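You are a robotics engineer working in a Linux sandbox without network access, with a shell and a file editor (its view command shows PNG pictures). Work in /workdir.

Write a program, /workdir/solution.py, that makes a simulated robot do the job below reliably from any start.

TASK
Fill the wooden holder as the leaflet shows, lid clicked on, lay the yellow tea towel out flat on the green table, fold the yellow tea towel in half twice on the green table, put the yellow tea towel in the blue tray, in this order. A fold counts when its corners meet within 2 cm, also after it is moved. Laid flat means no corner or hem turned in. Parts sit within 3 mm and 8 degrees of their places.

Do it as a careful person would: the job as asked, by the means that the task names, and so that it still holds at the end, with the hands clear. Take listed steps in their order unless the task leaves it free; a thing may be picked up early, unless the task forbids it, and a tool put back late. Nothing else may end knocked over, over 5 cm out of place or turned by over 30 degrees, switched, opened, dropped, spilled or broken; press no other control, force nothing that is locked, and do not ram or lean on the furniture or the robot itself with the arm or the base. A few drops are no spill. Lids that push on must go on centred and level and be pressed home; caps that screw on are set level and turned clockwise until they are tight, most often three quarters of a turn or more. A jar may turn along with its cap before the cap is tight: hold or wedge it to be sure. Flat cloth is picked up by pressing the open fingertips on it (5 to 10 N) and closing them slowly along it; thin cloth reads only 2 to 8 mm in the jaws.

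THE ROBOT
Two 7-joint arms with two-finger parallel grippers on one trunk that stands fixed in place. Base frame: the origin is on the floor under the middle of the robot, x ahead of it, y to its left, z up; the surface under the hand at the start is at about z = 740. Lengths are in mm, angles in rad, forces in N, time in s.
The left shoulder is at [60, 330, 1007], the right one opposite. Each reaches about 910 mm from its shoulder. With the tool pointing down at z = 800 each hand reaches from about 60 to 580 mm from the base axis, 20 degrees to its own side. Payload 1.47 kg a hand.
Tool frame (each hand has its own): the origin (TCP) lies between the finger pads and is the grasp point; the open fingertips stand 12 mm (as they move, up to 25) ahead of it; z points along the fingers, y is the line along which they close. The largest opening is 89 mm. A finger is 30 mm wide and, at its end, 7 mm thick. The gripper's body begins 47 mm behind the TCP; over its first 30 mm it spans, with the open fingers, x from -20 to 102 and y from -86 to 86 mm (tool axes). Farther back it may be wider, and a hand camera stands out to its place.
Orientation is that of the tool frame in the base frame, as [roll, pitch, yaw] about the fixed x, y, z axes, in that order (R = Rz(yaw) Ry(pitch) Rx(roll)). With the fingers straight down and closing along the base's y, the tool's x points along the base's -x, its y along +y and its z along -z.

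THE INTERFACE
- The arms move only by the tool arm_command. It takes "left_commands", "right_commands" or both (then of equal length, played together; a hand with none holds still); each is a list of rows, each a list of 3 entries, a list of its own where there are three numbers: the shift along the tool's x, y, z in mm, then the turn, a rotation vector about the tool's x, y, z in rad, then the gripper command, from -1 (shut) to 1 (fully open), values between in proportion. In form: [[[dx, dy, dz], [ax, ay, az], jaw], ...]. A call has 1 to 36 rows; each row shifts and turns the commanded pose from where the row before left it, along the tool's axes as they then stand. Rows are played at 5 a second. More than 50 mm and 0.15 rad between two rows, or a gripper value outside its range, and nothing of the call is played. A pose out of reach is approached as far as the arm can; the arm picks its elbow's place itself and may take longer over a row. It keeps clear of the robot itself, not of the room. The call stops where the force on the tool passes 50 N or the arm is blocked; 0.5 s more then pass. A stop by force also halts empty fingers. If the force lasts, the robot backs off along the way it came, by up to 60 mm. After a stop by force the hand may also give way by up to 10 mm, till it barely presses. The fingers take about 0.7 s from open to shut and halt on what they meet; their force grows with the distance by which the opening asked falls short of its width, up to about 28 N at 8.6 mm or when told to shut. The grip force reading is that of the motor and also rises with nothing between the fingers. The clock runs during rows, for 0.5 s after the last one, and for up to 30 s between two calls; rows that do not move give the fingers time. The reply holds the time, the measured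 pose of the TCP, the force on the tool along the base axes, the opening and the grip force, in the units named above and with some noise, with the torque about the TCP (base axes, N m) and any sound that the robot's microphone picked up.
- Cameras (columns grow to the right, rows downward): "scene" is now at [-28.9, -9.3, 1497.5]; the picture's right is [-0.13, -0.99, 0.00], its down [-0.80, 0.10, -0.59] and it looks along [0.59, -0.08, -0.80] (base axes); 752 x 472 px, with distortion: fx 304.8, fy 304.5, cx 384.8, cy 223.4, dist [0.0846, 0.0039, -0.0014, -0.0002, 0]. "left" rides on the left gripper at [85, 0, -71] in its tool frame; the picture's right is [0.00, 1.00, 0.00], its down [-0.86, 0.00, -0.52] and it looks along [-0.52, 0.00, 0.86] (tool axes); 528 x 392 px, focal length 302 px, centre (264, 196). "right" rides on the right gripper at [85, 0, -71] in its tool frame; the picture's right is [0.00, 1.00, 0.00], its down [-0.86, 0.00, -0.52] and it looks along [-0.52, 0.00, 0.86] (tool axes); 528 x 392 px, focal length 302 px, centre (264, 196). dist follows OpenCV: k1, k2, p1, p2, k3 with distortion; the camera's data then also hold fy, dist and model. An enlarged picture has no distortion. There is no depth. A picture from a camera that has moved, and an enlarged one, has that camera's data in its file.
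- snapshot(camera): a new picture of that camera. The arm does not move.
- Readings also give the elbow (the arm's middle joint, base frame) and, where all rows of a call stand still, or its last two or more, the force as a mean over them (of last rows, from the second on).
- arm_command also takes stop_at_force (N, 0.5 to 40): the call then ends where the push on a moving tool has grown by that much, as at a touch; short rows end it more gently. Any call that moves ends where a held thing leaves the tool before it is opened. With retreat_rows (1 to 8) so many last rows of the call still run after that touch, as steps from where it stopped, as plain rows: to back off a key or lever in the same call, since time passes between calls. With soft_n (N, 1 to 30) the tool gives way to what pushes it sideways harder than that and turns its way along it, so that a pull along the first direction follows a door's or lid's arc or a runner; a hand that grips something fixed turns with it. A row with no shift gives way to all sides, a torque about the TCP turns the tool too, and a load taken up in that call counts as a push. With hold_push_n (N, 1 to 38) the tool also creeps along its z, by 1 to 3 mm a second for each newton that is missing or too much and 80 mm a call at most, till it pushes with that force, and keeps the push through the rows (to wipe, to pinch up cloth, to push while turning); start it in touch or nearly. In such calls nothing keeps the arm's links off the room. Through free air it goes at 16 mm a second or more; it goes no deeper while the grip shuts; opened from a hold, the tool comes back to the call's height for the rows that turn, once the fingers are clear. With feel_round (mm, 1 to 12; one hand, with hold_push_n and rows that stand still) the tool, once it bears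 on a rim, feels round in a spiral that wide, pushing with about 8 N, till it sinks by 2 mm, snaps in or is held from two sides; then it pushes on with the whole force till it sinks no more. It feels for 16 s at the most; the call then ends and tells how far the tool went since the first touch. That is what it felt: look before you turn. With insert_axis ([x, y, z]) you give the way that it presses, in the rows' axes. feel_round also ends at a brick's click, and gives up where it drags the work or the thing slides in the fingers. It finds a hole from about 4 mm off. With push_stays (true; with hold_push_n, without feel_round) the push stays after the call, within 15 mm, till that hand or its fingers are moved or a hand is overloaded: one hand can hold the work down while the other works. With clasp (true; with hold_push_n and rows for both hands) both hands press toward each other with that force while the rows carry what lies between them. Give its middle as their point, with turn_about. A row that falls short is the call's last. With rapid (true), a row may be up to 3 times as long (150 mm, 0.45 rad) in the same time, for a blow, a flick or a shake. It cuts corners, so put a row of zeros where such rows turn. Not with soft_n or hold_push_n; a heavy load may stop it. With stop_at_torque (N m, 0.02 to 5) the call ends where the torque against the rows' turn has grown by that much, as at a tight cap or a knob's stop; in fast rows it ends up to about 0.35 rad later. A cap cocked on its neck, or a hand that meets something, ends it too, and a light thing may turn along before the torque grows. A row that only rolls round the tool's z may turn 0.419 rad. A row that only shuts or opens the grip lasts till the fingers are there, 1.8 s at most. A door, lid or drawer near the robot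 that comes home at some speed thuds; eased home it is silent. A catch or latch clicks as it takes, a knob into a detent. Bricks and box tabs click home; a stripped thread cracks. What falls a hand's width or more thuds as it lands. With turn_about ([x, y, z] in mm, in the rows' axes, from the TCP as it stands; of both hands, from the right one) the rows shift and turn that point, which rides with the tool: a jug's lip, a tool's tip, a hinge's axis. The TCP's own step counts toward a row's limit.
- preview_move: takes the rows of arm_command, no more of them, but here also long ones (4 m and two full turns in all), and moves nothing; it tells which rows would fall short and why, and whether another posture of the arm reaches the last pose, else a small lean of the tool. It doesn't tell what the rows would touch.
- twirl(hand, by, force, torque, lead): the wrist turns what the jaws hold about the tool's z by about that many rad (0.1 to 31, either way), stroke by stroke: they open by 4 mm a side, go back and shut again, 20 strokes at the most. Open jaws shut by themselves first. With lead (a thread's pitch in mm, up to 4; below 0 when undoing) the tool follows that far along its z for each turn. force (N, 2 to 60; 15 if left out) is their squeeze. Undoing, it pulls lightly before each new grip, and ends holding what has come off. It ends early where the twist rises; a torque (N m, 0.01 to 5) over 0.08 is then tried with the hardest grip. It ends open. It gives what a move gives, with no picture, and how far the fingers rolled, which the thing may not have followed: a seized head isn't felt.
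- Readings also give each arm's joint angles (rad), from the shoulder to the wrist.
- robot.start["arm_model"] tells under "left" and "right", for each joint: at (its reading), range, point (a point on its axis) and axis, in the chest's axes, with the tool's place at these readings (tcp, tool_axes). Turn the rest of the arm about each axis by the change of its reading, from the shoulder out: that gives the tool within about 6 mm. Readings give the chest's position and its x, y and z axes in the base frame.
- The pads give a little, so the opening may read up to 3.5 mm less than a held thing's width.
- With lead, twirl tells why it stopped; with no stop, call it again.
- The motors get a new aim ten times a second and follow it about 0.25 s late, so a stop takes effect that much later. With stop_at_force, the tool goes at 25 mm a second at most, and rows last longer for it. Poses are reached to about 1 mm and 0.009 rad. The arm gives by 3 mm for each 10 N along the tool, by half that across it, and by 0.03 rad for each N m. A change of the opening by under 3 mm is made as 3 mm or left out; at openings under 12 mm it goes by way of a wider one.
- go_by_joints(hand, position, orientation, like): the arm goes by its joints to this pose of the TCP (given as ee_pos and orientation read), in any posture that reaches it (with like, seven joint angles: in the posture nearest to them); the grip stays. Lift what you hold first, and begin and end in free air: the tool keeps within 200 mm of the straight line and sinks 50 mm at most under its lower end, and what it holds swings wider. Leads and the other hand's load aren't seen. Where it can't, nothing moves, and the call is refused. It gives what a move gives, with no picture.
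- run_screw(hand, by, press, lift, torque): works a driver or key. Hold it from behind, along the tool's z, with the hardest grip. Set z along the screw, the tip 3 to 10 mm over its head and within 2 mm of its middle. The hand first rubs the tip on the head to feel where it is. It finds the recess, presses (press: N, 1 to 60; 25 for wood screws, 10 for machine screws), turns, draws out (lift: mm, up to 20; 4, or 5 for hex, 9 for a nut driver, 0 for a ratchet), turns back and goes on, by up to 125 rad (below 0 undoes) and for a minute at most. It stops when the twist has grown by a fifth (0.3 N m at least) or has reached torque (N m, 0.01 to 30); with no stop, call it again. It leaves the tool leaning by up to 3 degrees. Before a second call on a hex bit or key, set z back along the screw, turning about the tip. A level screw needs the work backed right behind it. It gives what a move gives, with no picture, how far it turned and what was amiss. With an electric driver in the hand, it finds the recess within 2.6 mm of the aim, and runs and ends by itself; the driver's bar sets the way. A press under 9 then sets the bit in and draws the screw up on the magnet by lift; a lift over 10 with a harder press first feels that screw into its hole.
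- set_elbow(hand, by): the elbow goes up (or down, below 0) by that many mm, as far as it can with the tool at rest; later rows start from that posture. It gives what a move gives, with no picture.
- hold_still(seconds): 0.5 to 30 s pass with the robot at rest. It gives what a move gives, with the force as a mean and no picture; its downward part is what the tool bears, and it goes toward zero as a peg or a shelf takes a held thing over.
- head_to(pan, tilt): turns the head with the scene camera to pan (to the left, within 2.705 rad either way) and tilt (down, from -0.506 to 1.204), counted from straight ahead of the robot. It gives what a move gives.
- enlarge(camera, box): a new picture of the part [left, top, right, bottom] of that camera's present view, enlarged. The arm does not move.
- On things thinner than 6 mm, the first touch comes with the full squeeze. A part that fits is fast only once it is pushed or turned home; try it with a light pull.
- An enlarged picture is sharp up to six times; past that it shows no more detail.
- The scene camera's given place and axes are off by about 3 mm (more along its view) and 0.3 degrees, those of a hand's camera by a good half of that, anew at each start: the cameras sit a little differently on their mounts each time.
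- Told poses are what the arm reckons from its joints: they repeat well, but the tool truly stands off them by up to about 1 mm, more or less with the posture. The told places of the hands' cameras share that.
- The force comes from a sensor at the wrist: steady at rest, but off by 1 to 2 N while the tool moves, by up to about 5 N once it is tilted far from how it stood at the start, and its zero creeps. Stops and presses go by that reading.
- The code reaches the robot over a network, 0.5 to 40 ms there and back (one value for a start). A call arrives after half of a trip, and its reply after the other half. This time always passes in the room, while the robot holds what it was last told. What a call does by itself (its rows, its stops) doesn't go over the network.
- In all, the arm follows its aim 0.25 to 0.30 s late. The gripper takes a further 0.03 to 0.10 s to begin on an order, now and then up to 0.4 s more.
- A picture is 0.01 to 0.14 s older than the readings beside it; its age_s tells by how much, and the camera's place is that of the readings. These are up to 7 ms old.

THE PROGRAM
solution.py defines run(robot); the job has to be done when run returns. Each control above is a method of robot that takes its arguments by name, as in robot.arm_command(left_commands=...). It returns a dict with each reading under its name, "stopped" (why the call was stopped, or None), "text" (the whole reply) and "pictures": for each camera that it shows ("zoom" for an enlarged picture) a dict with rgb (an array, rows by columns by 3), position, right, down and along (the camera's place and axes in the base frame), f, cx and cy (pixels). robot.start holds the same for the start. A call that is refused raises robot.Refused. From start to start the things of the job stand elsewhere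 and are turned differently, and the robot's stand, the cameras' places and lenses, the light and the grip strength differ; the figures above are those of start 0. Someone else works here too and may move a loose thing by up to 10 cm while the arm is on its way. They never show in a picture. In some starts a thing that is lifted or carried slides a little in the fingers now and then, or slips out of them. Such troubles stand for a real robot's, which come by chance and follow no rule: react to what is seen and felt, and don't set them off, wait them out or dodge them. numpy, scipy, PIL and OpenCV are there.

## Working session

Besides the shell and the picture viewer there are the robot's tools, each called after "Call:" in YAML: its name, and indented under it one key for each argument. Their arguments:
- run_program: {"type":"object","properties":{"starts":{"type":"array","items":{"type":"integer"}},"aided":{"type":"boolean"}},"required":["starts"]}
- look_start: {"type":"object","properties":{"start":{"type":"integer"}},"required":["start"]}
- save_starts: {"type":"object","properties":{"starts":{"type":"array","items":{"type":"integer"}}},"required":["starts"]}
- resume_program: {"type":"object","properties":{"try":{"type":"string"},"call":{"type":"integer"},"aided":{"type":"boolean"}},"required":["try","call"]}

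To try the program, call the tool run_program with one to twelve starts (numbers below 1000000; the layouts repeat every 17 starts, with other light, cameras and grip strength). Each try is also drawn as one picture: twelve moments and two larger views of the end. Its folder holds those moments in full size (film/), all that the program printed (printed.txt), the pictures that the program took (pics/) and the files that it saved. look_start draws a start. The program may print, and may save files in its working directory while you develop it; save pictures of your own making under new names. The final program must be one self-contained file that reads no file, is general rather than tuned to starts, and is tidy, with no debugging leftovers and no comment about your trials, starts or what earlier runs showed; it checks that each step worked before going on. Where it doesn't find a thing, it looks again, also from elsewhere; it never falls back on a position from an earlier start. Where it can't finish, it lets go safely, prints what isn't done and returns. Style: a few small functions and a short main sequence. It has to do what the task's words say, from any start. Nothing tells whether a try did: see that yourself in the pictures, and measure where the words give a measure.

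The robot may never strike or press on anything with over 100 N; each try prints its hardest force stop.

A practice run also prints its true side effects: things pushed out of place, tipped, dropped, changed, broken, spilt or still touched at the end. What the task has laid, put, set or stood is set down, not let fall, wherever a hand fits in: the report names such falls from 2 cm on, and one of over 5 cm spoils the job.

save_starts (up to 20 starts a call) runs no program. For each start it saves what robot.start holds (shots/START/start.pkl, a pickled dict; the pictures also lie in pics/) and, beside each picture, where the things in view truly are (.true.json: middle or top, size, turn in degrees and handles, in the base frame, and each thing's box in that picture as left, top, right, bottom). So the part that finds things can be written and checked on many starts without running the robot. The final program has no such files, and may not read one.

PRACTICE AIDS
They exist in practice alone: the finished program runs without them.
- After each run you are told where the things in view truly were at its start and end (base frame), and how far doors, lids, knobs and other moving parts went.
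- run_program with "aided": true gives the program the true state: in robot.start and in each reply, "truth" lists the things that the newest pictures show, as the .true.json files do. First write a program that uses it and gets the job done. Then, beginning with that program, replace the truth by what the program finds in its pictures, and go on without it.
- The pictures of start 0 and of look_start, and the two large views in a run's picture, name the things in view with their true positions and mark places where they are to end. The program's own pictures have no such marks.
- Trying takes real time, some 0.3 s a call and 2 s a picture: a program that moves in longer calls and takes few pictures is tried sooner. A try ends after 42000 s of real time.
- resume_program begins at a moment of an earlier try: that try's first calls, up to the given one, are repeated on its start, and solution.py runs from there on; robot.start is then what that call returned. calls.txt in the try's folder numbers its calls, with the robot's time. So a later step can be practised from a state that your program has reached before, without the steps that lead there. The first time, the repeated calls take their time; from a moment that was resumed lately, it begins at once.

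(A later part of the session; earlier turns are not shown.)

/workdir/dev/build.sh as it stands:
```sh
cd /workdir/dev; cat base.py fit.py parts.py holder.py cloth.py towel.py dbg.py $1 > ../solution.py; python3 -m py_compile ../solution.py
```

```bash
cd /workdir; cat dev/towel.py
```

```text
# ---------------------------------------------------------------- handling the towel

RNG = np.random.default_rng()
TRY = dict(force=8, nod=-0.5, until=14, nod1=0.0, hgap=40, hin=30, hside=24, iron=3, wider=14, apart=6, gap2=78, in2=35, carry='ridge')
TRAY = np.array([299.0, 229.0])


def pinch_pose(hand, xy, outward, gap, leeway=3, least_pitch=0.0, later=0.0):
    """The effort and the hand's pose with the fingertips down at xy, closing across the heading.

    The wrist must have room to turn by `later`.
    """
    ahead, choices = bearing(hand, xy), []
    for flip, skew in product((0, np.pi), np.arange(-leeway, leeway + 1) * np.pi / 12):
        twist = wrap(outward + flip + skew - ahead)
        way = heading(ahead + twist) * np.sign(np.cos(twist))
        for pitch in np.arange(least_pitch, 0.65, 0.05):
            place = at_height(xy + 12 * np.sin(pitch) * way, TABLE + 15 * np.sin(pitch))
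            p = tips_at(pose(xy, 0, ahead + twist, pitch * way), place, gap)
            if abs(twist) < 2.5 and in_reach(hand, raised(p, 50)):
                stoop = pitch * (4 if np.cos(twist) > 0 else 8)
                choices.append((stoop + abs(skew) + 0.3 * max(abs(twist), abs(twist + later)), p))
                break
    return min(choices, key=lambda choice: choice[0], default=(np.inf, None))


@dataclass
class Spot:
    """A place for a pinch."""
    xy: np.ndarray
    outward: float  # heading of the ridge that the fingers make, toward the towel's edge
    gap: float
    quality: float = 1.0


def spot_inside(corner):
    """The pinch for a place of the outline. Heaped cloth seems to reach farther from the head than it does."""
    true = corner.quality > TRUE_CORNER
    inset = 31 if true else 36 + 20 * max(np.cos(corner.outward - angle_of(corner.xy)), 0)
    return Spot(corner.xy - inset * heading(corner.outward), corner.outward, 46 if true else 56, corner.quality)


def spot_on_hem(corner, away, facing):
    """The pinch at the end of a hem, with the ridge along that hem."""
    return Spot(corner - TRY["hside"] * heading(away) - TRY["hin"] * heading(facing), away, TRY["hgap"])


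def giving_way(hand, xy, other):
    """The lean of a hand that makes room for the other arm, which reaches past it."""
    crowding = np.clip(2 - SIDE[hand] * (xy[1] - other[1]) / 100, 0, 1) * np.clip((other[0] - xy[0]) / 100, 0, 1)
    return 0.6 * crowding * heading(bearing(hand, xy))


class Towel:
    """Spreads, folds and carries the towel."""

    def __init__(self, rig, table, holder):
        self.rig, self.table, self.front = rig, table, table[0][0]
        self.lane = min(140, placed(holder, prism(box(*HOLDER[:2]), 0, 0))[:, 1].min() - 80)  # leftmost way past the holder
        self.grid = Map(table[0] - 40, table[1] + 40, 4)
        self.free, self.tray, self.missed = np.ones(self.grid.shape, bool), None, []
        self.twist = {}  # for each hand that holds cloth: its heading less that of the way out from the other hand

    def observe(self, tag="observe"):
        """The towel as the head sees it with the empty hands out of the way."""
        rig, (low, high) = self.rig, self.table
        for hand in SIDE.keys() - self.twist.keys():
            rig.park(hand)
        whole = rig.view("scene")
        cloth = Cloth(whole, low - [0, 40], high + [0, 40], 2.5)
        if cloth.area < 5000:
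            raise Trouble("the towel is nowhere to be seen")
        if not self.twist:
            self.update_map(whole, cloth)
        frame = cloth.frame()
        close = rig.close_view("scene", whole, at_height(frame.mean(0) + 1.15 * (frame - frame.mean(0)), TABLE))
        cloth = self.cloth_in(close, frame.min(0) - 40, frame.max(0) + 40)
        towel_note(tag, close, cloth)
        return cloth

    def update_map(self, view, cloth):
        """Notes where the table is free, and where the tray stands. What the towel hides stays as it was."""
        grid, (low, high), colour = self.grid, self.table, colours(view)
        bare = ndimage.distance_transform_edt(cloth.grid.value(cloth.mask, grid.xy) < 0.5) > 3
        self.free[bare] = grid.layer(view, colour["green"], TABLE)[bare] > 0.5
        inside = np.minimum(grid.xy - low, high - grid.xy).min(-1)
        free = self.free | (inside < 10)
        self.clear = (ndimage.distance_transform_edt(free) - ndimage.distance_transform_edt(~free)) * grid.cell
        self.room = np.minimum(self.clear, inside)
        blue = largest_patch(ndimage.binary_opening(grid.layer(view, colour["blue"], TABLE + 22) > 0.5))
        if blue.sum() * grid.cell ** 2 > 0.85 * TRAY.prod():
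            frame = cv2.boxPoints(cv2.minAreaRect(np.float32(grid.xy[blue]))).astype(float)
            self.tray = frame.mean(0), angle_of(max(frame[1] - frame[0], frame[2] - frame[1], key=np.linalg.norm))
        if self.tray:
            self.clear = np.maximum(self.clear, self.depth_in_tray(grid.xy) - 12)

    def depth_in_tray(self, points):
        middle, turn = self.tray
        return (TRAY / 2 - abs(turned(points - middle, -turn))).min(-1)

    def cloth_in(self, view, low, high):
        return Cloth(view, np.maximum(low, [self.front - 4, -np.inf]), high)

    def place_for(self, length, width, turns=np.radians(np.arange(-20, 21, 4)), cost=None, reach=90):
        """Middle and heading of a free place near the table's front, with the length running away from the robot."""
        middles = Map((self.front + length / 2, -250), (self.front + length / 2 + reach, 250), 5).xy.reshape(-1, 2)
        points = np.stack(np.meshgrid(np.linspace(-0.5, 0.5, 17) * length, np.linspace(-0.5, 0.5, 13) * width), -1)
        choices = []
        for turn in turns:
            clear = self.grid.value(self.room, middles[:, None] + turned(points.reshape(-1, 2), turn)).min(1)
            score = np.minimum(clear, 25) + 0.15 * np.minimum(clear, 50) - 0.03 * abs(middles[:, 1] + 200 * turn)
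            score -= cost(middles, turn) if cost else 0.2 * middles[:, 0] + 20 * abs(turn)
            choices.append((score.max(), middles[score.argmax()], turn, clear[score.argmax()]))
        note("place", *max(choices, key=lambda choice: choice[0])[1:])
        return max(choices, key=lambda choice: choice[0])[1:3]

    # -- holding

    def holding(self, hand, xy, z, outward, lean=(0, 0)):
        """The pose at which the held place is there, with its outer side turned that way."""
        now, ahead = self.rig.pose(hand)[3], bearing(hand, xy)
        turn = now + wrap(outward + self.twist[hand] - now)
        p = upright(hand, xy, TABLE + z + 25, ahead + np.clip(turn - ahead, -2.6, 2.6), lean)
        return tips_at(p, at_height(xy, TABLE + z), 0)

    def tips(self, hand):
        return placed(self.rig.pose(hand), [0, 0, -finger_reach(0)]) - [0, 0, TABLE]

    def holds(self, hand):
        return self.rig.width(hand) > 0.5

    def carry(self, goals, step=25, **options):
        """Moves hands that hold cloth, and checks that they still do."""
        stopped = self.rig.move(goals, step=step, **options)
        if not all(map(self.holds, self.twist)):
            note("LOST", [self.rig.width(hand) for hand in self.twist], self.rig.state["stopped"])
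            raise Lost
        if stopped and "stop_at_force" not in options:
            note("stopped", self.rig.state["stopped"][:200])

    def edge(self):
        """How the two hands stand: the middle's x, y and height, the heading from right to left, the spacing."""
        left, right = self.tips("left"), self.tips("right")
        line = np.pi / 2 + wrap(angle_of(left - right) - np.pi / 2)
        return np.array([*(left + right) / 2, line, np.linalg.norm(left - right)])

    def sweep(self, edges, step=25, leans=None, **options):
        """Takes the two hands through a list of edges."""
        stops, goals = [self.edge()], {hand: [] for hand in SIDE}
        for edge in np.array(edges, float):
            count = 1 + int(np.linalg.norm((edge - stops[-1]) * [1, 1, 1, 300, 0]) / 75)
            stops += list(np.linspace(stops[-1], edge, count + 1)[1:])
        for (x, y, z, line, spacing), (hand, side) in product(stops[1:], SIDE.items()):
            own, other = [x, y] + side * spacing / 2 * np.outer([1, -1], heading(line))
            lean = giving_way(hand, own, other) + np.clip((245 - spacing) / 150, 0, 0.4) * unit(other - own)
            lean = leans[hand] if leans else lean
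            goals[hand].append(self.holding(hand, own, z, line + (side - 1) * np.pi / 2, lean))
        self.carry(goals, step, **options)

    def pinch(self, grips, gap, until=0, drift=(0, 0)):
        """Presses open fingertips on the cloth and closes them along it; tells whether they all hold it.

        grips gives each hand's pose and the heading of the cloth's edge there. From the gap `until` on the
        fingers shut clear of the table. The hands go `drift` far for each millimetre that a finger closes.
        """
        rig = self.rig
        for hand, (p, _) in grips.items():
            rig.move({hand: raised(p, 30)}, gap=gap, step=25, rest=1)
            if np.linalg.norm(rig.pose(hand)[:2] - p[:2]) > 10:
                note("NOT REACHED", hand, rig.pose(hand) - p, rig.state["text"][:300])
                raise Lost
            rig.move({hand: raised(p, -8)}, step=5, stop_at_force=4)
        z0, t0 = [round(float(rig.pose(hand)[2] - p[2]), 1) for hand, (p, _) in grips.items()], TAP.t
        if all(rig.pose(hand)[2] < p[2] + 16 for hand, (p, _) in grips.items()):
            closing = [(np.r_[np.multiply(drift, (gap - g) / 2), finger_reach(g) - finger_reach(gap), 0, 0, 0], g)
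                       for g in [*np.linspace(gap, until, 10), until]]
            rig.play({hand: [(rig.pose(hand) + shift, g) for shift, g in closing] for hand in grips}, hold_push_n=TRY["force"])
            z0 += ["T"] + [round(float(np.dot(rig.state[hand + "_torque"][:2], heading(p[3]))), 2) for hand, (p, _) in grips.items()]
            if until:
                rig.move({hand: raised(rig.pose(hand), 6) for hand in grips})
                rig.move({hand: rig.pose(hand) for hand in grips}, gap=0, rest=1)
        w, t1 = [rig.width(hand) for hand in grips], TAP.t
        rig.move({hand: raised(rig.pose(hand), 16) for hand in grips}, step=8)
        held = all(self.holds(hand) and rig.width(hand) < 22 for hand in grips)
        note("PINCHED", "+".join(grips), gap, until, TRY["force"], "ok" if held else "EMPTY", z0, t1 - t0, w, [rig.width(hand) for hand in grips], *[p[3:] for p, _ in grips.values()])
        if held:
            self.twist.update({hand: rig.pose(hand)[3] - outward for hand, (_, outward) in grips.items()})
        else:
            rig.move({hand: rig.pose(hand) for hand in grips}, gap=gap, rest=1)
            rig.move({hand: raised(rig.pose(hand), 60) for hand in grips})
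        return held

    def release(self, gap=50, hands=SIDE):
        """Opens the fingers that hold cloth and lifts them off it."""
        rig, hands = self.rig, [hand for hand in hands if self.twist.pop(hand, None) is not None]
        if hands:
            note("   release at", [self.tips(hand) for hand in hands])
            rig.move({hand: rig.pose(hand) for hand in hands}, gap=gap, rest=2)
            rig.move({hand: raised(rig.pose(hand), 60) for hand in hands}, step=30)

    def put_down(self):
        """After a mishap, lets whatever is still held sink onto the free middle of the table."""
        self.release(hands=[hand for hand in self.twist if not self.holds(hand)])
        if any(self.tips(hand)[2] > 60 or self.tips(hand)[0] < self.front for hand in self.twist):
            for hand in SIDE.keys() - self.twist.keys():
                self.rig.park(hand)
            y, ways = self.place_for(*TOWEL)[0][1], {}
            for hand in self.twist:
                own = y + 110 * SIDE[hand] * (len(self.twist) - 1)
                stops = [(self.tips(hand)[:2], 480), ((self.front + 300, own), 480), ((self.front + 150, own), 30)]
                ways[hand] = [self.holding(hand, xy, z, SIDE[hand] * np.pi / 2) for xy, z in stops]
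            self.rig.move(ways, step=25)
        self.release()

    # -- spreading

    def plan(self, hand, spot):
        """The effort and the pose of a pinch from which the hand can turn the ridge to its own side."""
        true = spot.quality > TRUE_CORNER
        effort, p = pinch_pose(hand, spot.xy, spot.outward, spot.gap, 1 if true else 3,
                               later=true * wrap(SIDE[hand] * np.pi / 2 - spot.outward))
        if p is not None:
            fingers = spot.xy + np.outer([-1, 0, 1], (spot.gap / 2 + 4) * heading(p[3] + np.pi / 2))
            effort += 30 * (self.grid.value(self.clear, fingers).min() < 13 or fingers[:, 0].min() < self.front + 8)
            effort += 20 * sum(np.linalg.norm(spot.xy - xy) < 30 for xy in self.missed)
        return effort, p

    def choose_spots(self, cloth, chance):
        """Places for the hands: far apart, and best of all a true corner for the left one."""
        depth = ndimage.distance_transform_edt(cloth.mask) * cloth.grid.cell
        spots = [spot for spot in map(spot_inside, cloth.places()) if cloth.grid.value(depth, spot.xy[None])[0] > 12]
        worth = {(hand, k): 0.7 * np.tanh(3 * spot.quality) - 0.15 * self.plan(hand, spot)[0] + chance * RNG.random()
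                 for hand in SIDE for k, spot in enumerate(spots)}
        choices = [(value - 1.5, {hand: spots[k]}) for (hand, k), value in worth.items()]
        for (i, a), (j, b) in permutations(enumerate(spots), 2):
            line, apart = angle_of(a.xy - b.xy), np.linalg.norm(a.xy - b.xy)
            if apart > 185 and np.sin(line) > -0.2:
                value = 2.5 * (a.quality > TRUE_CORNER) + 0.003 * min(apart, 330) + 0.3 * np.sin(line)
                choices.append((value + worth["left", i] + worth["right", j], {"left": a, "right": b}))
        value, chosen = max(choices, key=lambda choice: choice[0], default=(-np.inf, None))
        if value == -np.inf:
            raise Trouble("the towel is out of reach")
        return chosen

    def pinch_spots(self, spots):
        """Pinches up places of the towel, the nearer one first."""
        for hand in sorted(spots, key=lambda hand: spots[hand].xy[0]):
            spot = spots[hand]
            note("pinch", hand, spot.xy, spot.quality, spot.outward, true_miss(spot.xy + 33 * heading(spot.outward)))
            p = self.plan(hand, spot)[1]
            self.rig.move({hand: upright(hand, p, TABLE + 140, p[3])}, gap=spot.gap)
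            self.missed.append(spot.xy)
            if not self.pinch({hand: (p, spot.outward)}, spot.gap):
                raise Lost
            self.missed.pop()
            outward = spot.outward
            if spot.quality < TRUE_CORNER:
                self.twist[hand], outward = -1.3 * SIDE[hand], SIDE[hand] * np.pi / 2
            if len(self.twist) < len(spots):
                lean = giving_way(hand, spot.xy, spots[OTHER[hand]].xy) - [0, 0.2 * SIDE[hand]]
                self.carry({hand: self.holding(hand, spot.xy, 22, outward, lean)})
        self.missed.clear()

    def stretch(self):
        """Lifts the towel and pulls it taut between the hands; returns their spacing."""
        x, y, _, line, spacing = self.edge()
        spacing, high = max(spacing - 10, 180), [self.front + 130, min(self.lane - 130, -40), 470, np.pi / 2]
        self.sweep([[x, y, 200, line, spacing], [*high, spacing]], 30, rest=2)
        self.sweep([[*high, 540]], 5, stop_at_force=2.5)
        self.sweep([[*high, self.edge()[4] - 6]])
        towel_peek(self.rig, "stretched", self.edge()[4])
        return self.edge()[4]

    def lay_forward(self, middle, turn, length, low=16):
        """Draws what hangs from the hands over the table's front edge, so that it comes to lie behind them."""
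        line, spacing, ahead = turn + np.pi / 2, self.edge()[4], heading(turn)
        start, end = middle - (middle[0] - self.front + 70) / ahead[0] * ahead, middle + (length / 2 - 25) * ahead
        self.sweep([[*start, length + 30, line, spacing], [*start, length / 2, line, spacing]], 30, rest=2)
        self.sweep([[*(end - 60 * ahead), low + 30, line, spacing], [*end, low, line, spacing]], 20)

    def open_out(self, spots, keep_hold):
        """Lifts the towel by these places and lays it out; the left hand may keep hold of its corner."""
        self.pinch_spots(spots)
        if len(self.twist) == 1:
            hand, = self.twist
            self.carry({hand: self.holding(hand, self.tips(hand)[:2], 200, SIDE[hand] * np.pi / 2)})
            return self.put_down()
        spacing = self.stretch()
        if spacing < 280:
            self.lay_forward(*self.place_for(*TOWEL), TOWEL[0])
        else:
            length = np.interp(spacing, [280, 380], [420, 340])
            self.lay_forward(np.array([self.front + 35 + length / 2, self.lane - spacing / 2]), 0, length, low=42)
        self.release(56, ["right"] if keep_hold else SIDE)
        if keep_hold:
            self.carry({"left": self.holding("left", self.tips("left")[:2], 30, np.pi / 2, np.array([0, -0.35]))})

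    def next_corner(self, cloth):
        """The pinch at the other end of the hem that leaves the left hand on the left, or None."""
        held, ends = self.tips("left")[:2], []
        for corner in cloth.corners:
            away, way = np.linalg.norm(corner.xy - held), angle_of(corner.xy - held)
            fits = corner.quality > 0.2 and 170 < away < 460 and abs(wrap(way - corner.outward - np.pi / 4)) < 0.5
            if corner.quality > 0.15:
                note("    next?", corner.xy, corner.quality, away, wrap(way - corner.outward), fits)
            if fits:
                ends.append((wrap(way - np.pi), spot_on_hem(corner.xy, corner.outward + np.pi / 4, corner.outward - np.pi / 4)))
        spot = min(ends, key=lambda end: end[0], default=(0, None))[1]
        return spot if spot and self.plan("right", spot)[0] < 20 else None

    def pinch_hem(self, corners, facing, later):
        """Pinches both corners of a short hem, with wrists that can then turn by `later`."""
        rig, grips = self.rig, {}
        for hand in sorted(corners, key=lambda hand: corners[hand][0]):
            xy, other = corners[hand], corners[OTHER[hand]]
            spot = spot_on_hem(xy, angle_of(xy - other), facing)
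            note("pinch", hand, xy, 1.0, true_miss(xy))
            p = pinch_pose(hand, spot.xy, spot.outward, spot.gap, 0, 0.4 * (other[0] - xy[0] > 200), later)[1]
            if p is None:
                note("NOT IN REACH")
                raise Lost
            rig.move({hand: [upright(hand, p, TABLE + 140, p[3], p[4:]), raised(p, 40)]}, gap=spot.gap)
            grips[hand] = p, spot.outward
        if not self.pinch(grips, spot.gap):
            raise Lost

    def iron(self, gap, shifts, force=3):
        """Sets the held ridges on the table and opens the fingers along them, while each hand makes its shift."""
        rig = self.rig
        rig.move({hand: raised(rig.pose(hand), -self.tips(hand)[2] - 6) for hand in shifts}, step=4, stop_at_force=2)
        rig.play({hand: [(rig.pose(hand) + np.r_[shift * g / gap, finger_reach(g) - finger_reach(0), 0, 0, 0], g)
                         for g in np.linspace(0, gap, 1 + int(gap / 8))] for hand, shift in shifts.items()}, hold_push_n=force)
        self.release(gap)

    def let_lie(self, facing):
        """Lets go of a hem so that it unrolls the way it faces."""
        gap, line = TRY["hgap"] + TRY["wider"], heading(self.edge()[3])
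        self.iron(gap, {hand: gap / 2 * heading(facing) + TRY["apart"] * side * line for hand, side in SIDE.items()})

    def turn_aside(self, left, right, facing):
        """Lays a short hem that faces the robot down on the left; returns where its corners then are."""
        self.pinch_hem({"left": right, "right": left}, facing, wrap(np.pi / 2 - facing))
        x, y, _, line, spacing = self.edge()
        near, lane = self.front + 190, min(self.lane - 30, 20)
        self.sweep([[x, y, 200, line, spacing], [near + 45, lane - 250, 450, 1.05, spacing]], 30, rest=3)
        self.sweep([[near + 10, lane - 240, 140, 0.7, spacing], [near, lane - 50, 30, 0, spacing], [near, lane, 16, 0, spacing]], 20)
        self.let_lie(np.pi / 2)
        cloth = self.observe()
        return [cloth.tip_near((near + side * 155, lane + 35), np.pi / 2 - side * np.pi / 4) for side in (-1, 1)]

    def use_hem(self, left, right):
        """Lays the towel out by a short hem, which must not turn over under the fingers."""
        facing = wrap(angle_of(left - right) - np.pi / 2)
        note("HEM", facing, np.linalg.norm(left - right))
        if abs(facing) > 1.85:
            left, right = self.turn_aside(left, right, facing)
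            facing = wrap(angle_of(left - right) - np.pi / 2)
        self.pinch_hem({"left": left, "right": right}, facing, -facing)
        self.stretch()
        middle, turn = self.place_for(*TOWEL)
        self.lay_forward(middle, turn, TOWEL[0])
        self.let_lie(turn)

    def spread(self):
        """Works from any corner along the hems to a short one, and by that lays the towel out flat."""
        hems = kept = 0
        for attempt in range(40):
            cloth = self.observe()
            hem = cloth.short_hem() if hems < 3 else None
            if TAP.t > TRY.get("limit", 1e9):
                break
            try:
                if cloth.is_folded(0) and not self.twist:
                    return cloth
                if hem:
                    hems += 1
                    self.release(56)
                    self.rig.park("left")
                    self.use_hem(*hem)
                elif self.twist:
                    spot, kept = self.next_corner(cloth), kept + 1
                    self.open_out({"right": spot}, kept < 3) if spot else self.release(56)
                else:
                    spots, hems, kept = self.choose_spots(cloth, min(0.05 * attempt, 0.5)), 0, 0
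                    self.open_out(spots, len(spots) == 2 and spots["left"].quality > TRUE_CORNER)
            except Lost:
                self.put_down()
        self.release()
        raise Trouble("the towel does not lie flat")

    # -- folding

    def aim(self, hand, side, p):
        """Finds the middle of a side again with the hand's camera, and corrects the pose p for it."""
        if p is None:
            note("NOT IN REACH")
            raise Lost
        above = upright(hand, p, TABLE + 280, p[3])
        self.rig.move({hand: above - np.r_[200 * above[4:], 0, 0, 0, 0]}, gap=FULL_GAP, rest=1)
        view = self.rig.view(hand)
        xy = self.cloth_in(view, side.xy - 290, side.xy + 290).middle_of(side)
        note("side", hand, side.xy, None if xy is None else xy - side.xy, side.outward, *towel_state())
        keep("side", view, xy=side.xy, outward=side.outward, truth=TAP.truth.get("yellow tea towel"))
        if xy is None:
            note("NOT THERE")
            raise Lost
        return p + np.r_[xy - side.xy, 0, 0, 0, 0]

    def pinch_ridge(self, sides, gap, until):
        """Pinches up a ridge across the towel, by the very middles of two sides at once."""
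        grips = {}
        for hand, side, inset, pitch in sides:
            p = pinch_pose(hand, side.xy - inset * heading(side.outward), side.outward, gap, 0, pitch)[1]
            p = self.aim(hand, side, p)
            self.rig.move({hand: raised(p, 40)}, gap=gap, step=30)
            grips[hand] = p, side.outward
        if not self.pinch(grips, gap, until):
            raise Lost

    def halves(self, hand):
        """How far the towel reaches to either side of the ridge, as that hand's camera sees it."""
        view, steps = self.rig.view(hand), np.arange(50, 170, 0.5)
        rows = np.stack(np.broadcast_arrays(np.arange(-12, 13, 3)[:, None], np.multiply.outer([1, -1], steps)[:, None]), -1)
        points = at_height(self.tips(hand)[:2] + turned(rows, self.edge()[3]), TABLE + 2)
        covered = sample(colours(view)["green"], view.pixels(points)) < 0.5
        keep("halves", view, points=points)
        return np.median(steps[covered.argmin(-1)], axis=1)

    def halve(self, cloth):
        """The first fold. It is laid a little askew, so that the arms can pass each other for the second."""
        _, right, _, left = cloth.sides()
        self.pinch_ridge([("left", left, 26, 0), ("right", right, 26, 0)], 36, 0)
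        x, y, _, line, spacing = self.edge()
        self.sweep([[x, y, TOWEL[0] / 2 + 30, line, spacing]], 15, rest=2)
        towel_peek(self.rig, "draped", spacing)
        askew = wrap(self.tray[1], np.pi)
        place = self.place_for(TOWEL[0] / 2, TOWEL[1], (-0.2, 0.2), lambda xy, turn: 0.2 * xy[:, 0] + 25 * abs(turn - askew))
        self.lay_forward(*place, TOWEL[0] / 2)
        self.release(30)

    def quarter(self, cloth):
        """The second fold, across the first, with its crease toward the tray."""
        hems, _, crease, _ = cloth.sides()
        near = "left" if hems.xy[1] > crease.xy[1] else "right"
        self.pinch_ridge([(near, hems, TRY["in2"], 0.25), (OTHER[near], crease, 26, 0)], TRY["gap2"], TRY["until"])
        x, y, _, line, spacing = self.edge()
        leans = {near: 0.25 * heading(crease.outward), OTHER[near]: np.zeros(2)}
        self.sweep([[x, y, 34, line, spacing]], 8, leans)
        ridge_note(self, near, "real")
        self.sweep([[x, y, 175, line, spacing]], 15, leans)
        towel_peek(self.rig, "draped", spacing)
        tray, askew = self.tray[0], wrap(self.tray[1], np.pi)
        turn = -SIDE[near] * np.clip(-SIDE[near] * askew, 0.2, 0.35)
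        middle, _ = self.place_for(TOWEL[0] / 2, TOWEL[1] / 2 + 90, [turn],
                                   lambda xy, _: 0.06 * abs((xy - tray) @ heading(askew)) + 0.03 * xy[:, 0], 170)
        line, way = line + wrap(turn - line, np.pi), heading(turn - np.pi / 2)
        self.sweep([[*(middle - 125 * way), 175, line, spacing]], 20, leans, rest=3)
        leans = {hand: lean + TRY["nod"] * way for hand, lean in leans.items()}
        self.sweep([[*(middle + along * way), z, line, spacing] for along, z in [(-110, 135), (15, 40), (65, 16)]], 12, leans)
        towel_peek(self.rig, "folded", spacing, self.rig.width("left"), self.rig.width("right"))
        self.release(30)

    # -- putting it away

    def scoop(self, crease):
        """Grips all layers at the middle of the crease: one finger pins them while the other pushes them up."""
        ahead, gap = heading(crease.outward), 78
        if TRY["carry"] == "ridge":
            p = self.aim("right", crease, pinch_pose("right", crease.xy - 24 * ahead, crease.outward, 60, 0)[1])
            if not self.pinch({"right": (p, crease.outward)}, 60, 16):
                raise Lost
            return 24
        p = self.aim("right", crease, pinch_pose("right", crease.xy - 21 * ahead, crease.outward + np.pi / 2, gap, 0)[1])
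        p = tips_at(p - np.r_[0, 0, 0, 0, TRY["carry"] * ahead], placed(p, [0, 0, -finger_reach(gap)]), gap)
        if not self.pinch({"right": (p, crease.outward)}, gap, 0, -ahead) or self.rig.width("right") < 7:
            raise Lost
        return 45

    def put_away(self, cloth):
        """Draws the folded towel by its crease over the rim into the tray."""
        hand, crease, (tray, turn) = "right", cloth.sides()[1], self.tray
        note("tray", tray, turn, TAP.truth.get("tray"))
        lead = self.scoop(crease)
        outward = -np.pi / 2 + wrap(turn, np.pi)
        start, way = self.tips(hand)[:2], heading(outward)
        end = tray - 165 * way
        knee = end - 0.45 * max((end - start) @ way, 0) * way
        curve = [self.holding(hand, (1 - s) ** 2 * start + 2 * s * (1 - s) * knee + s * s * end, 22,
                              crease.outward + s * wrap(outward - crease.outward)) for s in np.linspace(0, 1, 7)[1:]]
        self.carry({hand: curve}, 15)
        towel_close(self.rig, "turned", end)
        high = 45 if lead == 24 else 62
        self.carry({hand: [self.holding(hand, tray + across * way, z, outward)
                           for across, z in [(-140, high), (-90, high), (-30, 42), (82 - lead, 20)]]}, 12)
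        towel_close(self.rig, "in the tray", tray)
        self.iron(66, {hand: np.zeros(2)}) if lead == 24 else self.release(40)

    def tidy(self):
        """Spreads the towel, folds it twice and puts it away, going on each time from what is seen of it."""
        cloth, stage = self.spread(), 0
        for attempt in range(8):
            note("STAGE", stage)
            try:
                (self.halve, self.quarter, self.put_away)[stage](cloth)
                stage += 1
            except Lost:
                self.put_down()
            cloth = self.observe(("observe", "fold1", "fold2", "tray")[stage])
            if stage == 3:
                return
            if not cloth.is_folded(stage):
                cloth, stage = self.spread(), 0
        raise Trouble("the towel is not folded and in the tray")
```

```bash
cd /workdir; sh dev/build.sh e16.py; cat dev/dbg.py; cat dev/cloth.py; cat dev/m18.py
```

```text
# ---- development helpers
import pickle, time, os
np.set_printoptions(precision=2, suppress=True, linewidth=200)
TAP = None; LOG = []
class Tap:
    """Wraps the robot: keeps the truth."""
    def __init__(s, robot):
        global TAP
        TAP = s
        s._r = robot; s.start = robot.start; s.Refused = robot.Refused; s.truth = {}; s.n = 0; s.last = None; s.t0 = time.time(); s.t = 0
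        s._note(robot.start)
    def _note(s, r):
        for t in r.get('truth') or []: s.truth[t['name']] = t
        s.last = r; s.t = r.get('time', s.t)
        return r
    def __getattr__(s, name):
        def f(**kw):
            r = getattr(s._r, name)(**kw); s.n += 1
            if 'sound' in r.get('text', '') or 'heard' in r.get('text', ''): note('SOUND', [l for l in r['text'].split('\n') if 'sound' in l or 'heard' in l])
            return s._note(r)
        return f
def note(*a):
    with open('notes.txt', 'a') as f:
        print(f'[{TAP.n} {TAP.t:.0f}s]', *[round(float(x), 2) if isinstance(x, (float, np.floating)) else x for x in a], file=f)
def keep(tag, v, **kw):
    with open('log.pkl', 'ab') as f:
        pickle.dump(dict(tag=tag, n=TAP.n, **(vars(v) if v is not None else {}), **kw), f)
def show(g, tag, h):
    r = g.state
    note(f"{tag} {h[0]} {np.round(g.pose(h)[:3],1).tolist()} {np.round(g.pose(h)[3:],2).tolist()} F={r[h+'_contact_force']} w={r[h+'_grip_width']} {'STOP '+r['stopped'][:70] if r['stopped'] else ''}")
def towel_state():
    t = TAP.truth.get('yellow tea towel')
    if not t: return ()
    C = np.array(t['own_corners'])
    return (C.astype(int).tolist(), 'open', t['lies_open'], 'top', t['top_z'], 'sides', np.linalg.norm(C - np.roll(C, -1, 0), axis=1).round(), 'diag', np.linalg.norm(C[:2] - C[2:], axis=1).round())
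def towel_note(tag, view, cloth):
    note(tag.upper(), 'area', round(cloth.area / 1000), cloth.lengths().round(), [round(float(c.quality), 2) for c in cloth.corners[:5]], *towel_state())
    keep(tag, view, truth=TAP.truth.get('yellow tea towel'), low=cloth.grid.low, high=cloth.grid.xy[-1, -1])
def towel_peek(rig, tag, *a):
    v = rig.view('scene')
    note('  ' + tag, *a, *towel_state())
    keep('peek ' + tag, v, truth=TAP.truth.get('yellow tea towel'))
def towel_close(rig, tag, xy, *a):
    v = rig.view('scene')
    note('  ' + tag, *a, *towel_state())
    keep('close ' + tag, rig.close_view('scene', v, prism(box(340, 340) + xy[:2], TABLE, TABLE + 120)), truth=TAP.truth.get('yellow tea towel'))
def true_miss(xy):
    t = TAP.truth.get('yellow tea towel')
    return 'miss %d' % np.linalg.norm(np.array(t['own_corners'])[:, :2] - xy, axis=1).min() if t else ''
def ridge_note(t, near, tag):
    got = [t.halves(h) for h in (near, OTHER[near])]
    T = TAP.truth.get('yellow tea towel'); d = None
    if T:
        t.rig.view('scene'); C = np.array(TAP.truth['yellow tea towel']['own_corners'], float)
        d = (C[:, :2] - t.tips(near)[:2]) @ heading(t.edge()[3] + np.pi / 2)
    note('RIDGE', tag, 'seen', *got, 'true', None if d is None else d.round(), 'w', t.rig.width(near), t.rig.width(OTHER[near]))


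# ---------------------------------------------------------------- seeing the towel

TOWEL = (445.0, 308.0)
TRUE_CORNER = 0.35  # from this quality on, a pointed place is most likely a corner of the hems


class Lost(Exception):
    """The towel is not in the fingers, or not where it should be."""


@dataclass
class Corner:
    xy: np.ndarray
    outward: float  # heading of its tip
    quality: float  # near 1 for a corner of the hems that lies flat and bare


class Cloth:
    """What a picture shows of the towel, laid onto the table's level."""

    def __init__(self, view, low, high, cell=1.25):
        self.grid = grid = Map(low, high, cell)
        colour, (red, blue) = colours(view), tints(view)

        def layer(image):
            return grid.layer(view, image, TABLE + 1)

        yellow = ndimage.binary_opening(layer(colour["yellow"]) > 0.5, iterations=round(2.5 / cell))
        self.ground = layer(colour["green"] | colour["blue"]) > 0.5
        near_yellow = ndimage.distance_transform_edt(~yellow) * grid.cell < 13
        cloth = (layer((red > -0.14) & (red < 0.5)) > 0.5) & near_yellow
        self.mask = ndimage.binary_fill_holes(largest_patch(ndimage.binary_opening(cloth, iterations=2)))
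        self.area = self.mask.sum() * grid.cell ** 2
        self.green, self.blue = layer(colour["green"]) > 0.5, layer(colour["blue"]) > 0.5
        self.light = np.log(layer(view.rgb[..., 0]) + 6)
        along_x, along_y = np.gradient(ndimage.gaussian_filter(layer(blue), 1))
        self.weave = (along_x + 1j * along_y) ** 4 / (along_x ** 2 + along_y ** 2 + 1e-9)
        self.corners = self.find_corners() if self.area > 1000 and cell < 2 else []

    def outline(self):
        """Points around the towel, a millimetre apart."""
        cells = max(cv2.findContours(np.uint8(self.mask), cv2.RETR_EXTERNAL, cv2.CHAIN_APPROX_NONE)[0], key=len)
        points = ndimage.gaussian_filter1d(self.grid.xy[cells[:, 0, 1], cells[:, 0, 0]], 1.5, axis=0, mode="wrap")
        run = np.r_[0, np.linalg.norm(np.diff(points, axis=0), axis=1).cumsum()]
        return np.column_stack([np.interp(np.arange(run[-1]), run, column) for column in points.T])

    def find_corners(self):
        """The pointed places of the outline, the most corner-like first."""
        points = self.outline()
        back, ahead = np.roll(points, 25, axis=0) - points, np.roll(points, -25, axis=0) - points
        depth = np.linalg.norm(back + ahead, axis=1) * self.grid.value(self.mask, points + (back + ahead) / 3)
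        tips = np.flatnonzero((depth > 14) & (depth == ndimage.maximum_filter1d(depth, 41, mode="wrap")))
        return sorted((self.judge(np.roll(points, -tip, axis=0)) for tip in tips), key=lambda corner: -corner.quality)

    def judge(self, points):
        """Rates the first of the outline's points: straight hems at a right angle, square to the check, no creases."""
        hems = points[6:42], points[:-42:-1][5:]
        ways = [unit(hem[18:].mean(0) - hem[:18].mean(0)) for hem in hems]
        normals = np.array([turned(way, np.pi / 2) for way in ways])
        crooked = max(np.std(hem @ normal) for hem, normal in zip(hems, normals))
        skew, outward = np.arcsin(ways[0] @ ways[1]), angle_of(-ways[0] - ways[1])
        xy = np.linalg.lstsq(normals, [hem.mean(0) @ normal for hem, normal in zip(hems, normals)], rcond=None)[0]
        if np.linalg.norm(xy - points[0]) > 8:
            xy = points[0]
        inside = self.grid.filled(xy + np.array([[5, 5], [48, 5], [38, 38], [5, 48]]) @ ways) & self.mask
        if inside.sum() < 100:
            return Corner(points[0], outward, 0.0)
        square = -(self.weave[inside].sum() * np.exp(-4j * outward)).real / abs(self.weave[inside]).sum()
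        bare = self.grid.value(self.ground, xy + np.vstack([np.outer(np.arange(0, 40, 4), a) - 6 * b
                                                            for a, b in (ways, ways[::-1])])).mean()
        faults = [crooked / 1.0, skew / 0.35, (1 - square) / 0.5, self.light[inside].std() / 0.12, (1 - bare) / 0.3]
        corner = Corner(xy, outward, 1 / (1 + np.sum(np.square(faults))))
        corner.faults = np.array(faults)
        return corner

    def places(self):
        """The corners, and further places all along the outline."""
        points = self.outline()
        across = turned(np.roll(points, 15, axis=0) - np.roll(points, -15, axis=0), np.pi / 2)
        across *= np.sign(np.sum(across * (points - points.mean(0))))
        return self.corners + [Corner(xy, angle_of(way), 0.0) for xy, way in zip(points[::70], across[::70])]

    def frame(self):
        """The corners of the smallest rectangle around the towel."""
        return cv2.boxPoints(cv2.minAreaRect(np.float32(self.grid.xy[self.mask]))).astype(float)

    def short_hem(self):
        """The two corners of a short hem that lies bare, left one first as seen from the cloth; else None."""
        choices = []
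        for left, right in permutations(self.corners, 2):
            facing, apart = angle_of(left.xy - right.xy) - np.pi / 2, np.linalg.norm(left.xy - right.xy)
            askew = max(abs(wrap(left.outward - facing - np.pi / 4)), abs(wrap(right.outward - facing + np.pi / 4)))
            least = 0.1 if self.area > 0.8 * np.prod(TOWEL) else 0.2
            if -22 < apart - TOWEL[1] < 25 and askew < 0.35 and min(left.quality, right.quality) > least:
                choices.append((min(left.quality, right.quality) - 0.5 * (abs(wrap(facing)) < 0.8), left.xy, right.xy))
        return max(choices, key=lambda choice: choice[0])[1:] if choices else None

    def tip_near(self, xy, outward):
        """The outline's outermost point in that direction, which has to be near the place."""
        points = self.outline()
        tip = points[np.argmax(points @ heading(outward))]
        if np.linalg.norm(tip - xy) > 50:
            note("NOT THERE", tip, xy)
            raise Lost
        return tip

    def tips(self):
        """The outline's four outermost points in the order near left, near right, far right, far left."""
        frame, points = self.frame(), self.outline()
        ways = [unit(unit(frame[k] - frame[k - 1]) + unit(frame[k] - frame[k - 3])) for k in range(4)]
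        ways.sort(key=lambda way: (angle_of(way) - np.pi / 2) % (2 * np.pi))
        return np.array([points[np.argmax(points @ way)] for way in ways])

    def lengths(self):
        """Lengths of the near, right, far and left side."""
        return np.linalg.norm(self.tips() - np.roll(self.tips(), -1, axis=0), axis=1)

    def sides(self):
        """The middles of the near, right, far and left side."""
        middles = (self.tips() + np.roll(self.tips(), -1, axis=0)) / 2
        return [Corner(xy, angle_of(xy - middles[k - 2]), 1.0) for k, xy in enumerate(middles)]

    def middle_of(self, side):
        """Where this picture shows the middle of the side; None if it is not near that place."""
        depth, along = turned(self.grid.xy[self.mask] - side.xy, -side.outward).T
        hem = depth[abs(along) < 15].max(initial=-np.inf)
        if abs(hem) > 35:
            return None
        band = along[(depth < hem - 20) & (depth > hem - 70)]
        shift, length = band.mean(), np.sqrt(12) * band.std()
        note("   band", length, shift)
        if length > TOWEL[0] - 30:  # a long side's slack is in its far half, where it was let go
            shift -= np.sin(side.outward) * (458 - length) / 2
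        return side.xy + turned([hem, shift], side.outward) if abs(shift) < 25 else None

    def is_folded(self, times):
        """Whether the towel has the outline that it should have after so many folds, with nothing turned in."""
        width, depth = [TOWEL[::-1], (TOWEL[1], TOWEL[0] / 2), (TOWEL[1] / 2, TOWEL[0] / 2)][times]
        over = self.lengths() - [width, depth] * 2
        return over.min() > (-14, -16, -25)[times] and over.max() < (20, 20, 35)[times] and self.area > 0.96 * width * depth
import sys,re,glob,collections
pre=sys.argv[1]
for run in sorted(glob.glob(f'/workdir/runs/{pre}*')):
    out=[]; pend=[]
    for l in open(run+'/notes.txt'):
        m=re.match(r'\[(\d+) (\d+)s\] +(\S+) ?(.*)',l)
        if not m: continue
        n,t,k,r=m.groups(); w=r.split()
        if k in('OBSERVE','FOLD1','FOLD2','TRAY'): out.append(f'| {n}{"" if k[0]=="O" else " "+k} a{w[1]}')
        elif k=='pinch':
            q=re.search(r'\] (-?[\d.]+)',r); mm=re.search(r'miss (\d+)',r)
            out.append(f'{w[0][0]}{float(q[1]):.1f}'+(f'm{mm[1]}' if mm else ''))
        elif k=='PINCHED' and w[4]!='ok': out.append('EMPTY')
        elif k=='HEM': out.append(f'HEM{float(w[0]):.1f}/{float(w[1]):.0f}')
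        elif k=='stretched': out.append('S%d'%float(w[0]))
        elif k=='STAGE': out.append('STAGE'+w[0])
        elif k=='PART1': out.append(f'holder {t}s')
        elif k in('LOST','NOT','stopped','TROUBLE','ASTRAY'): out.append(k+(w[0] if k=='NOT' else '')+n)
    print(run[-7:],' '.join(out))
```

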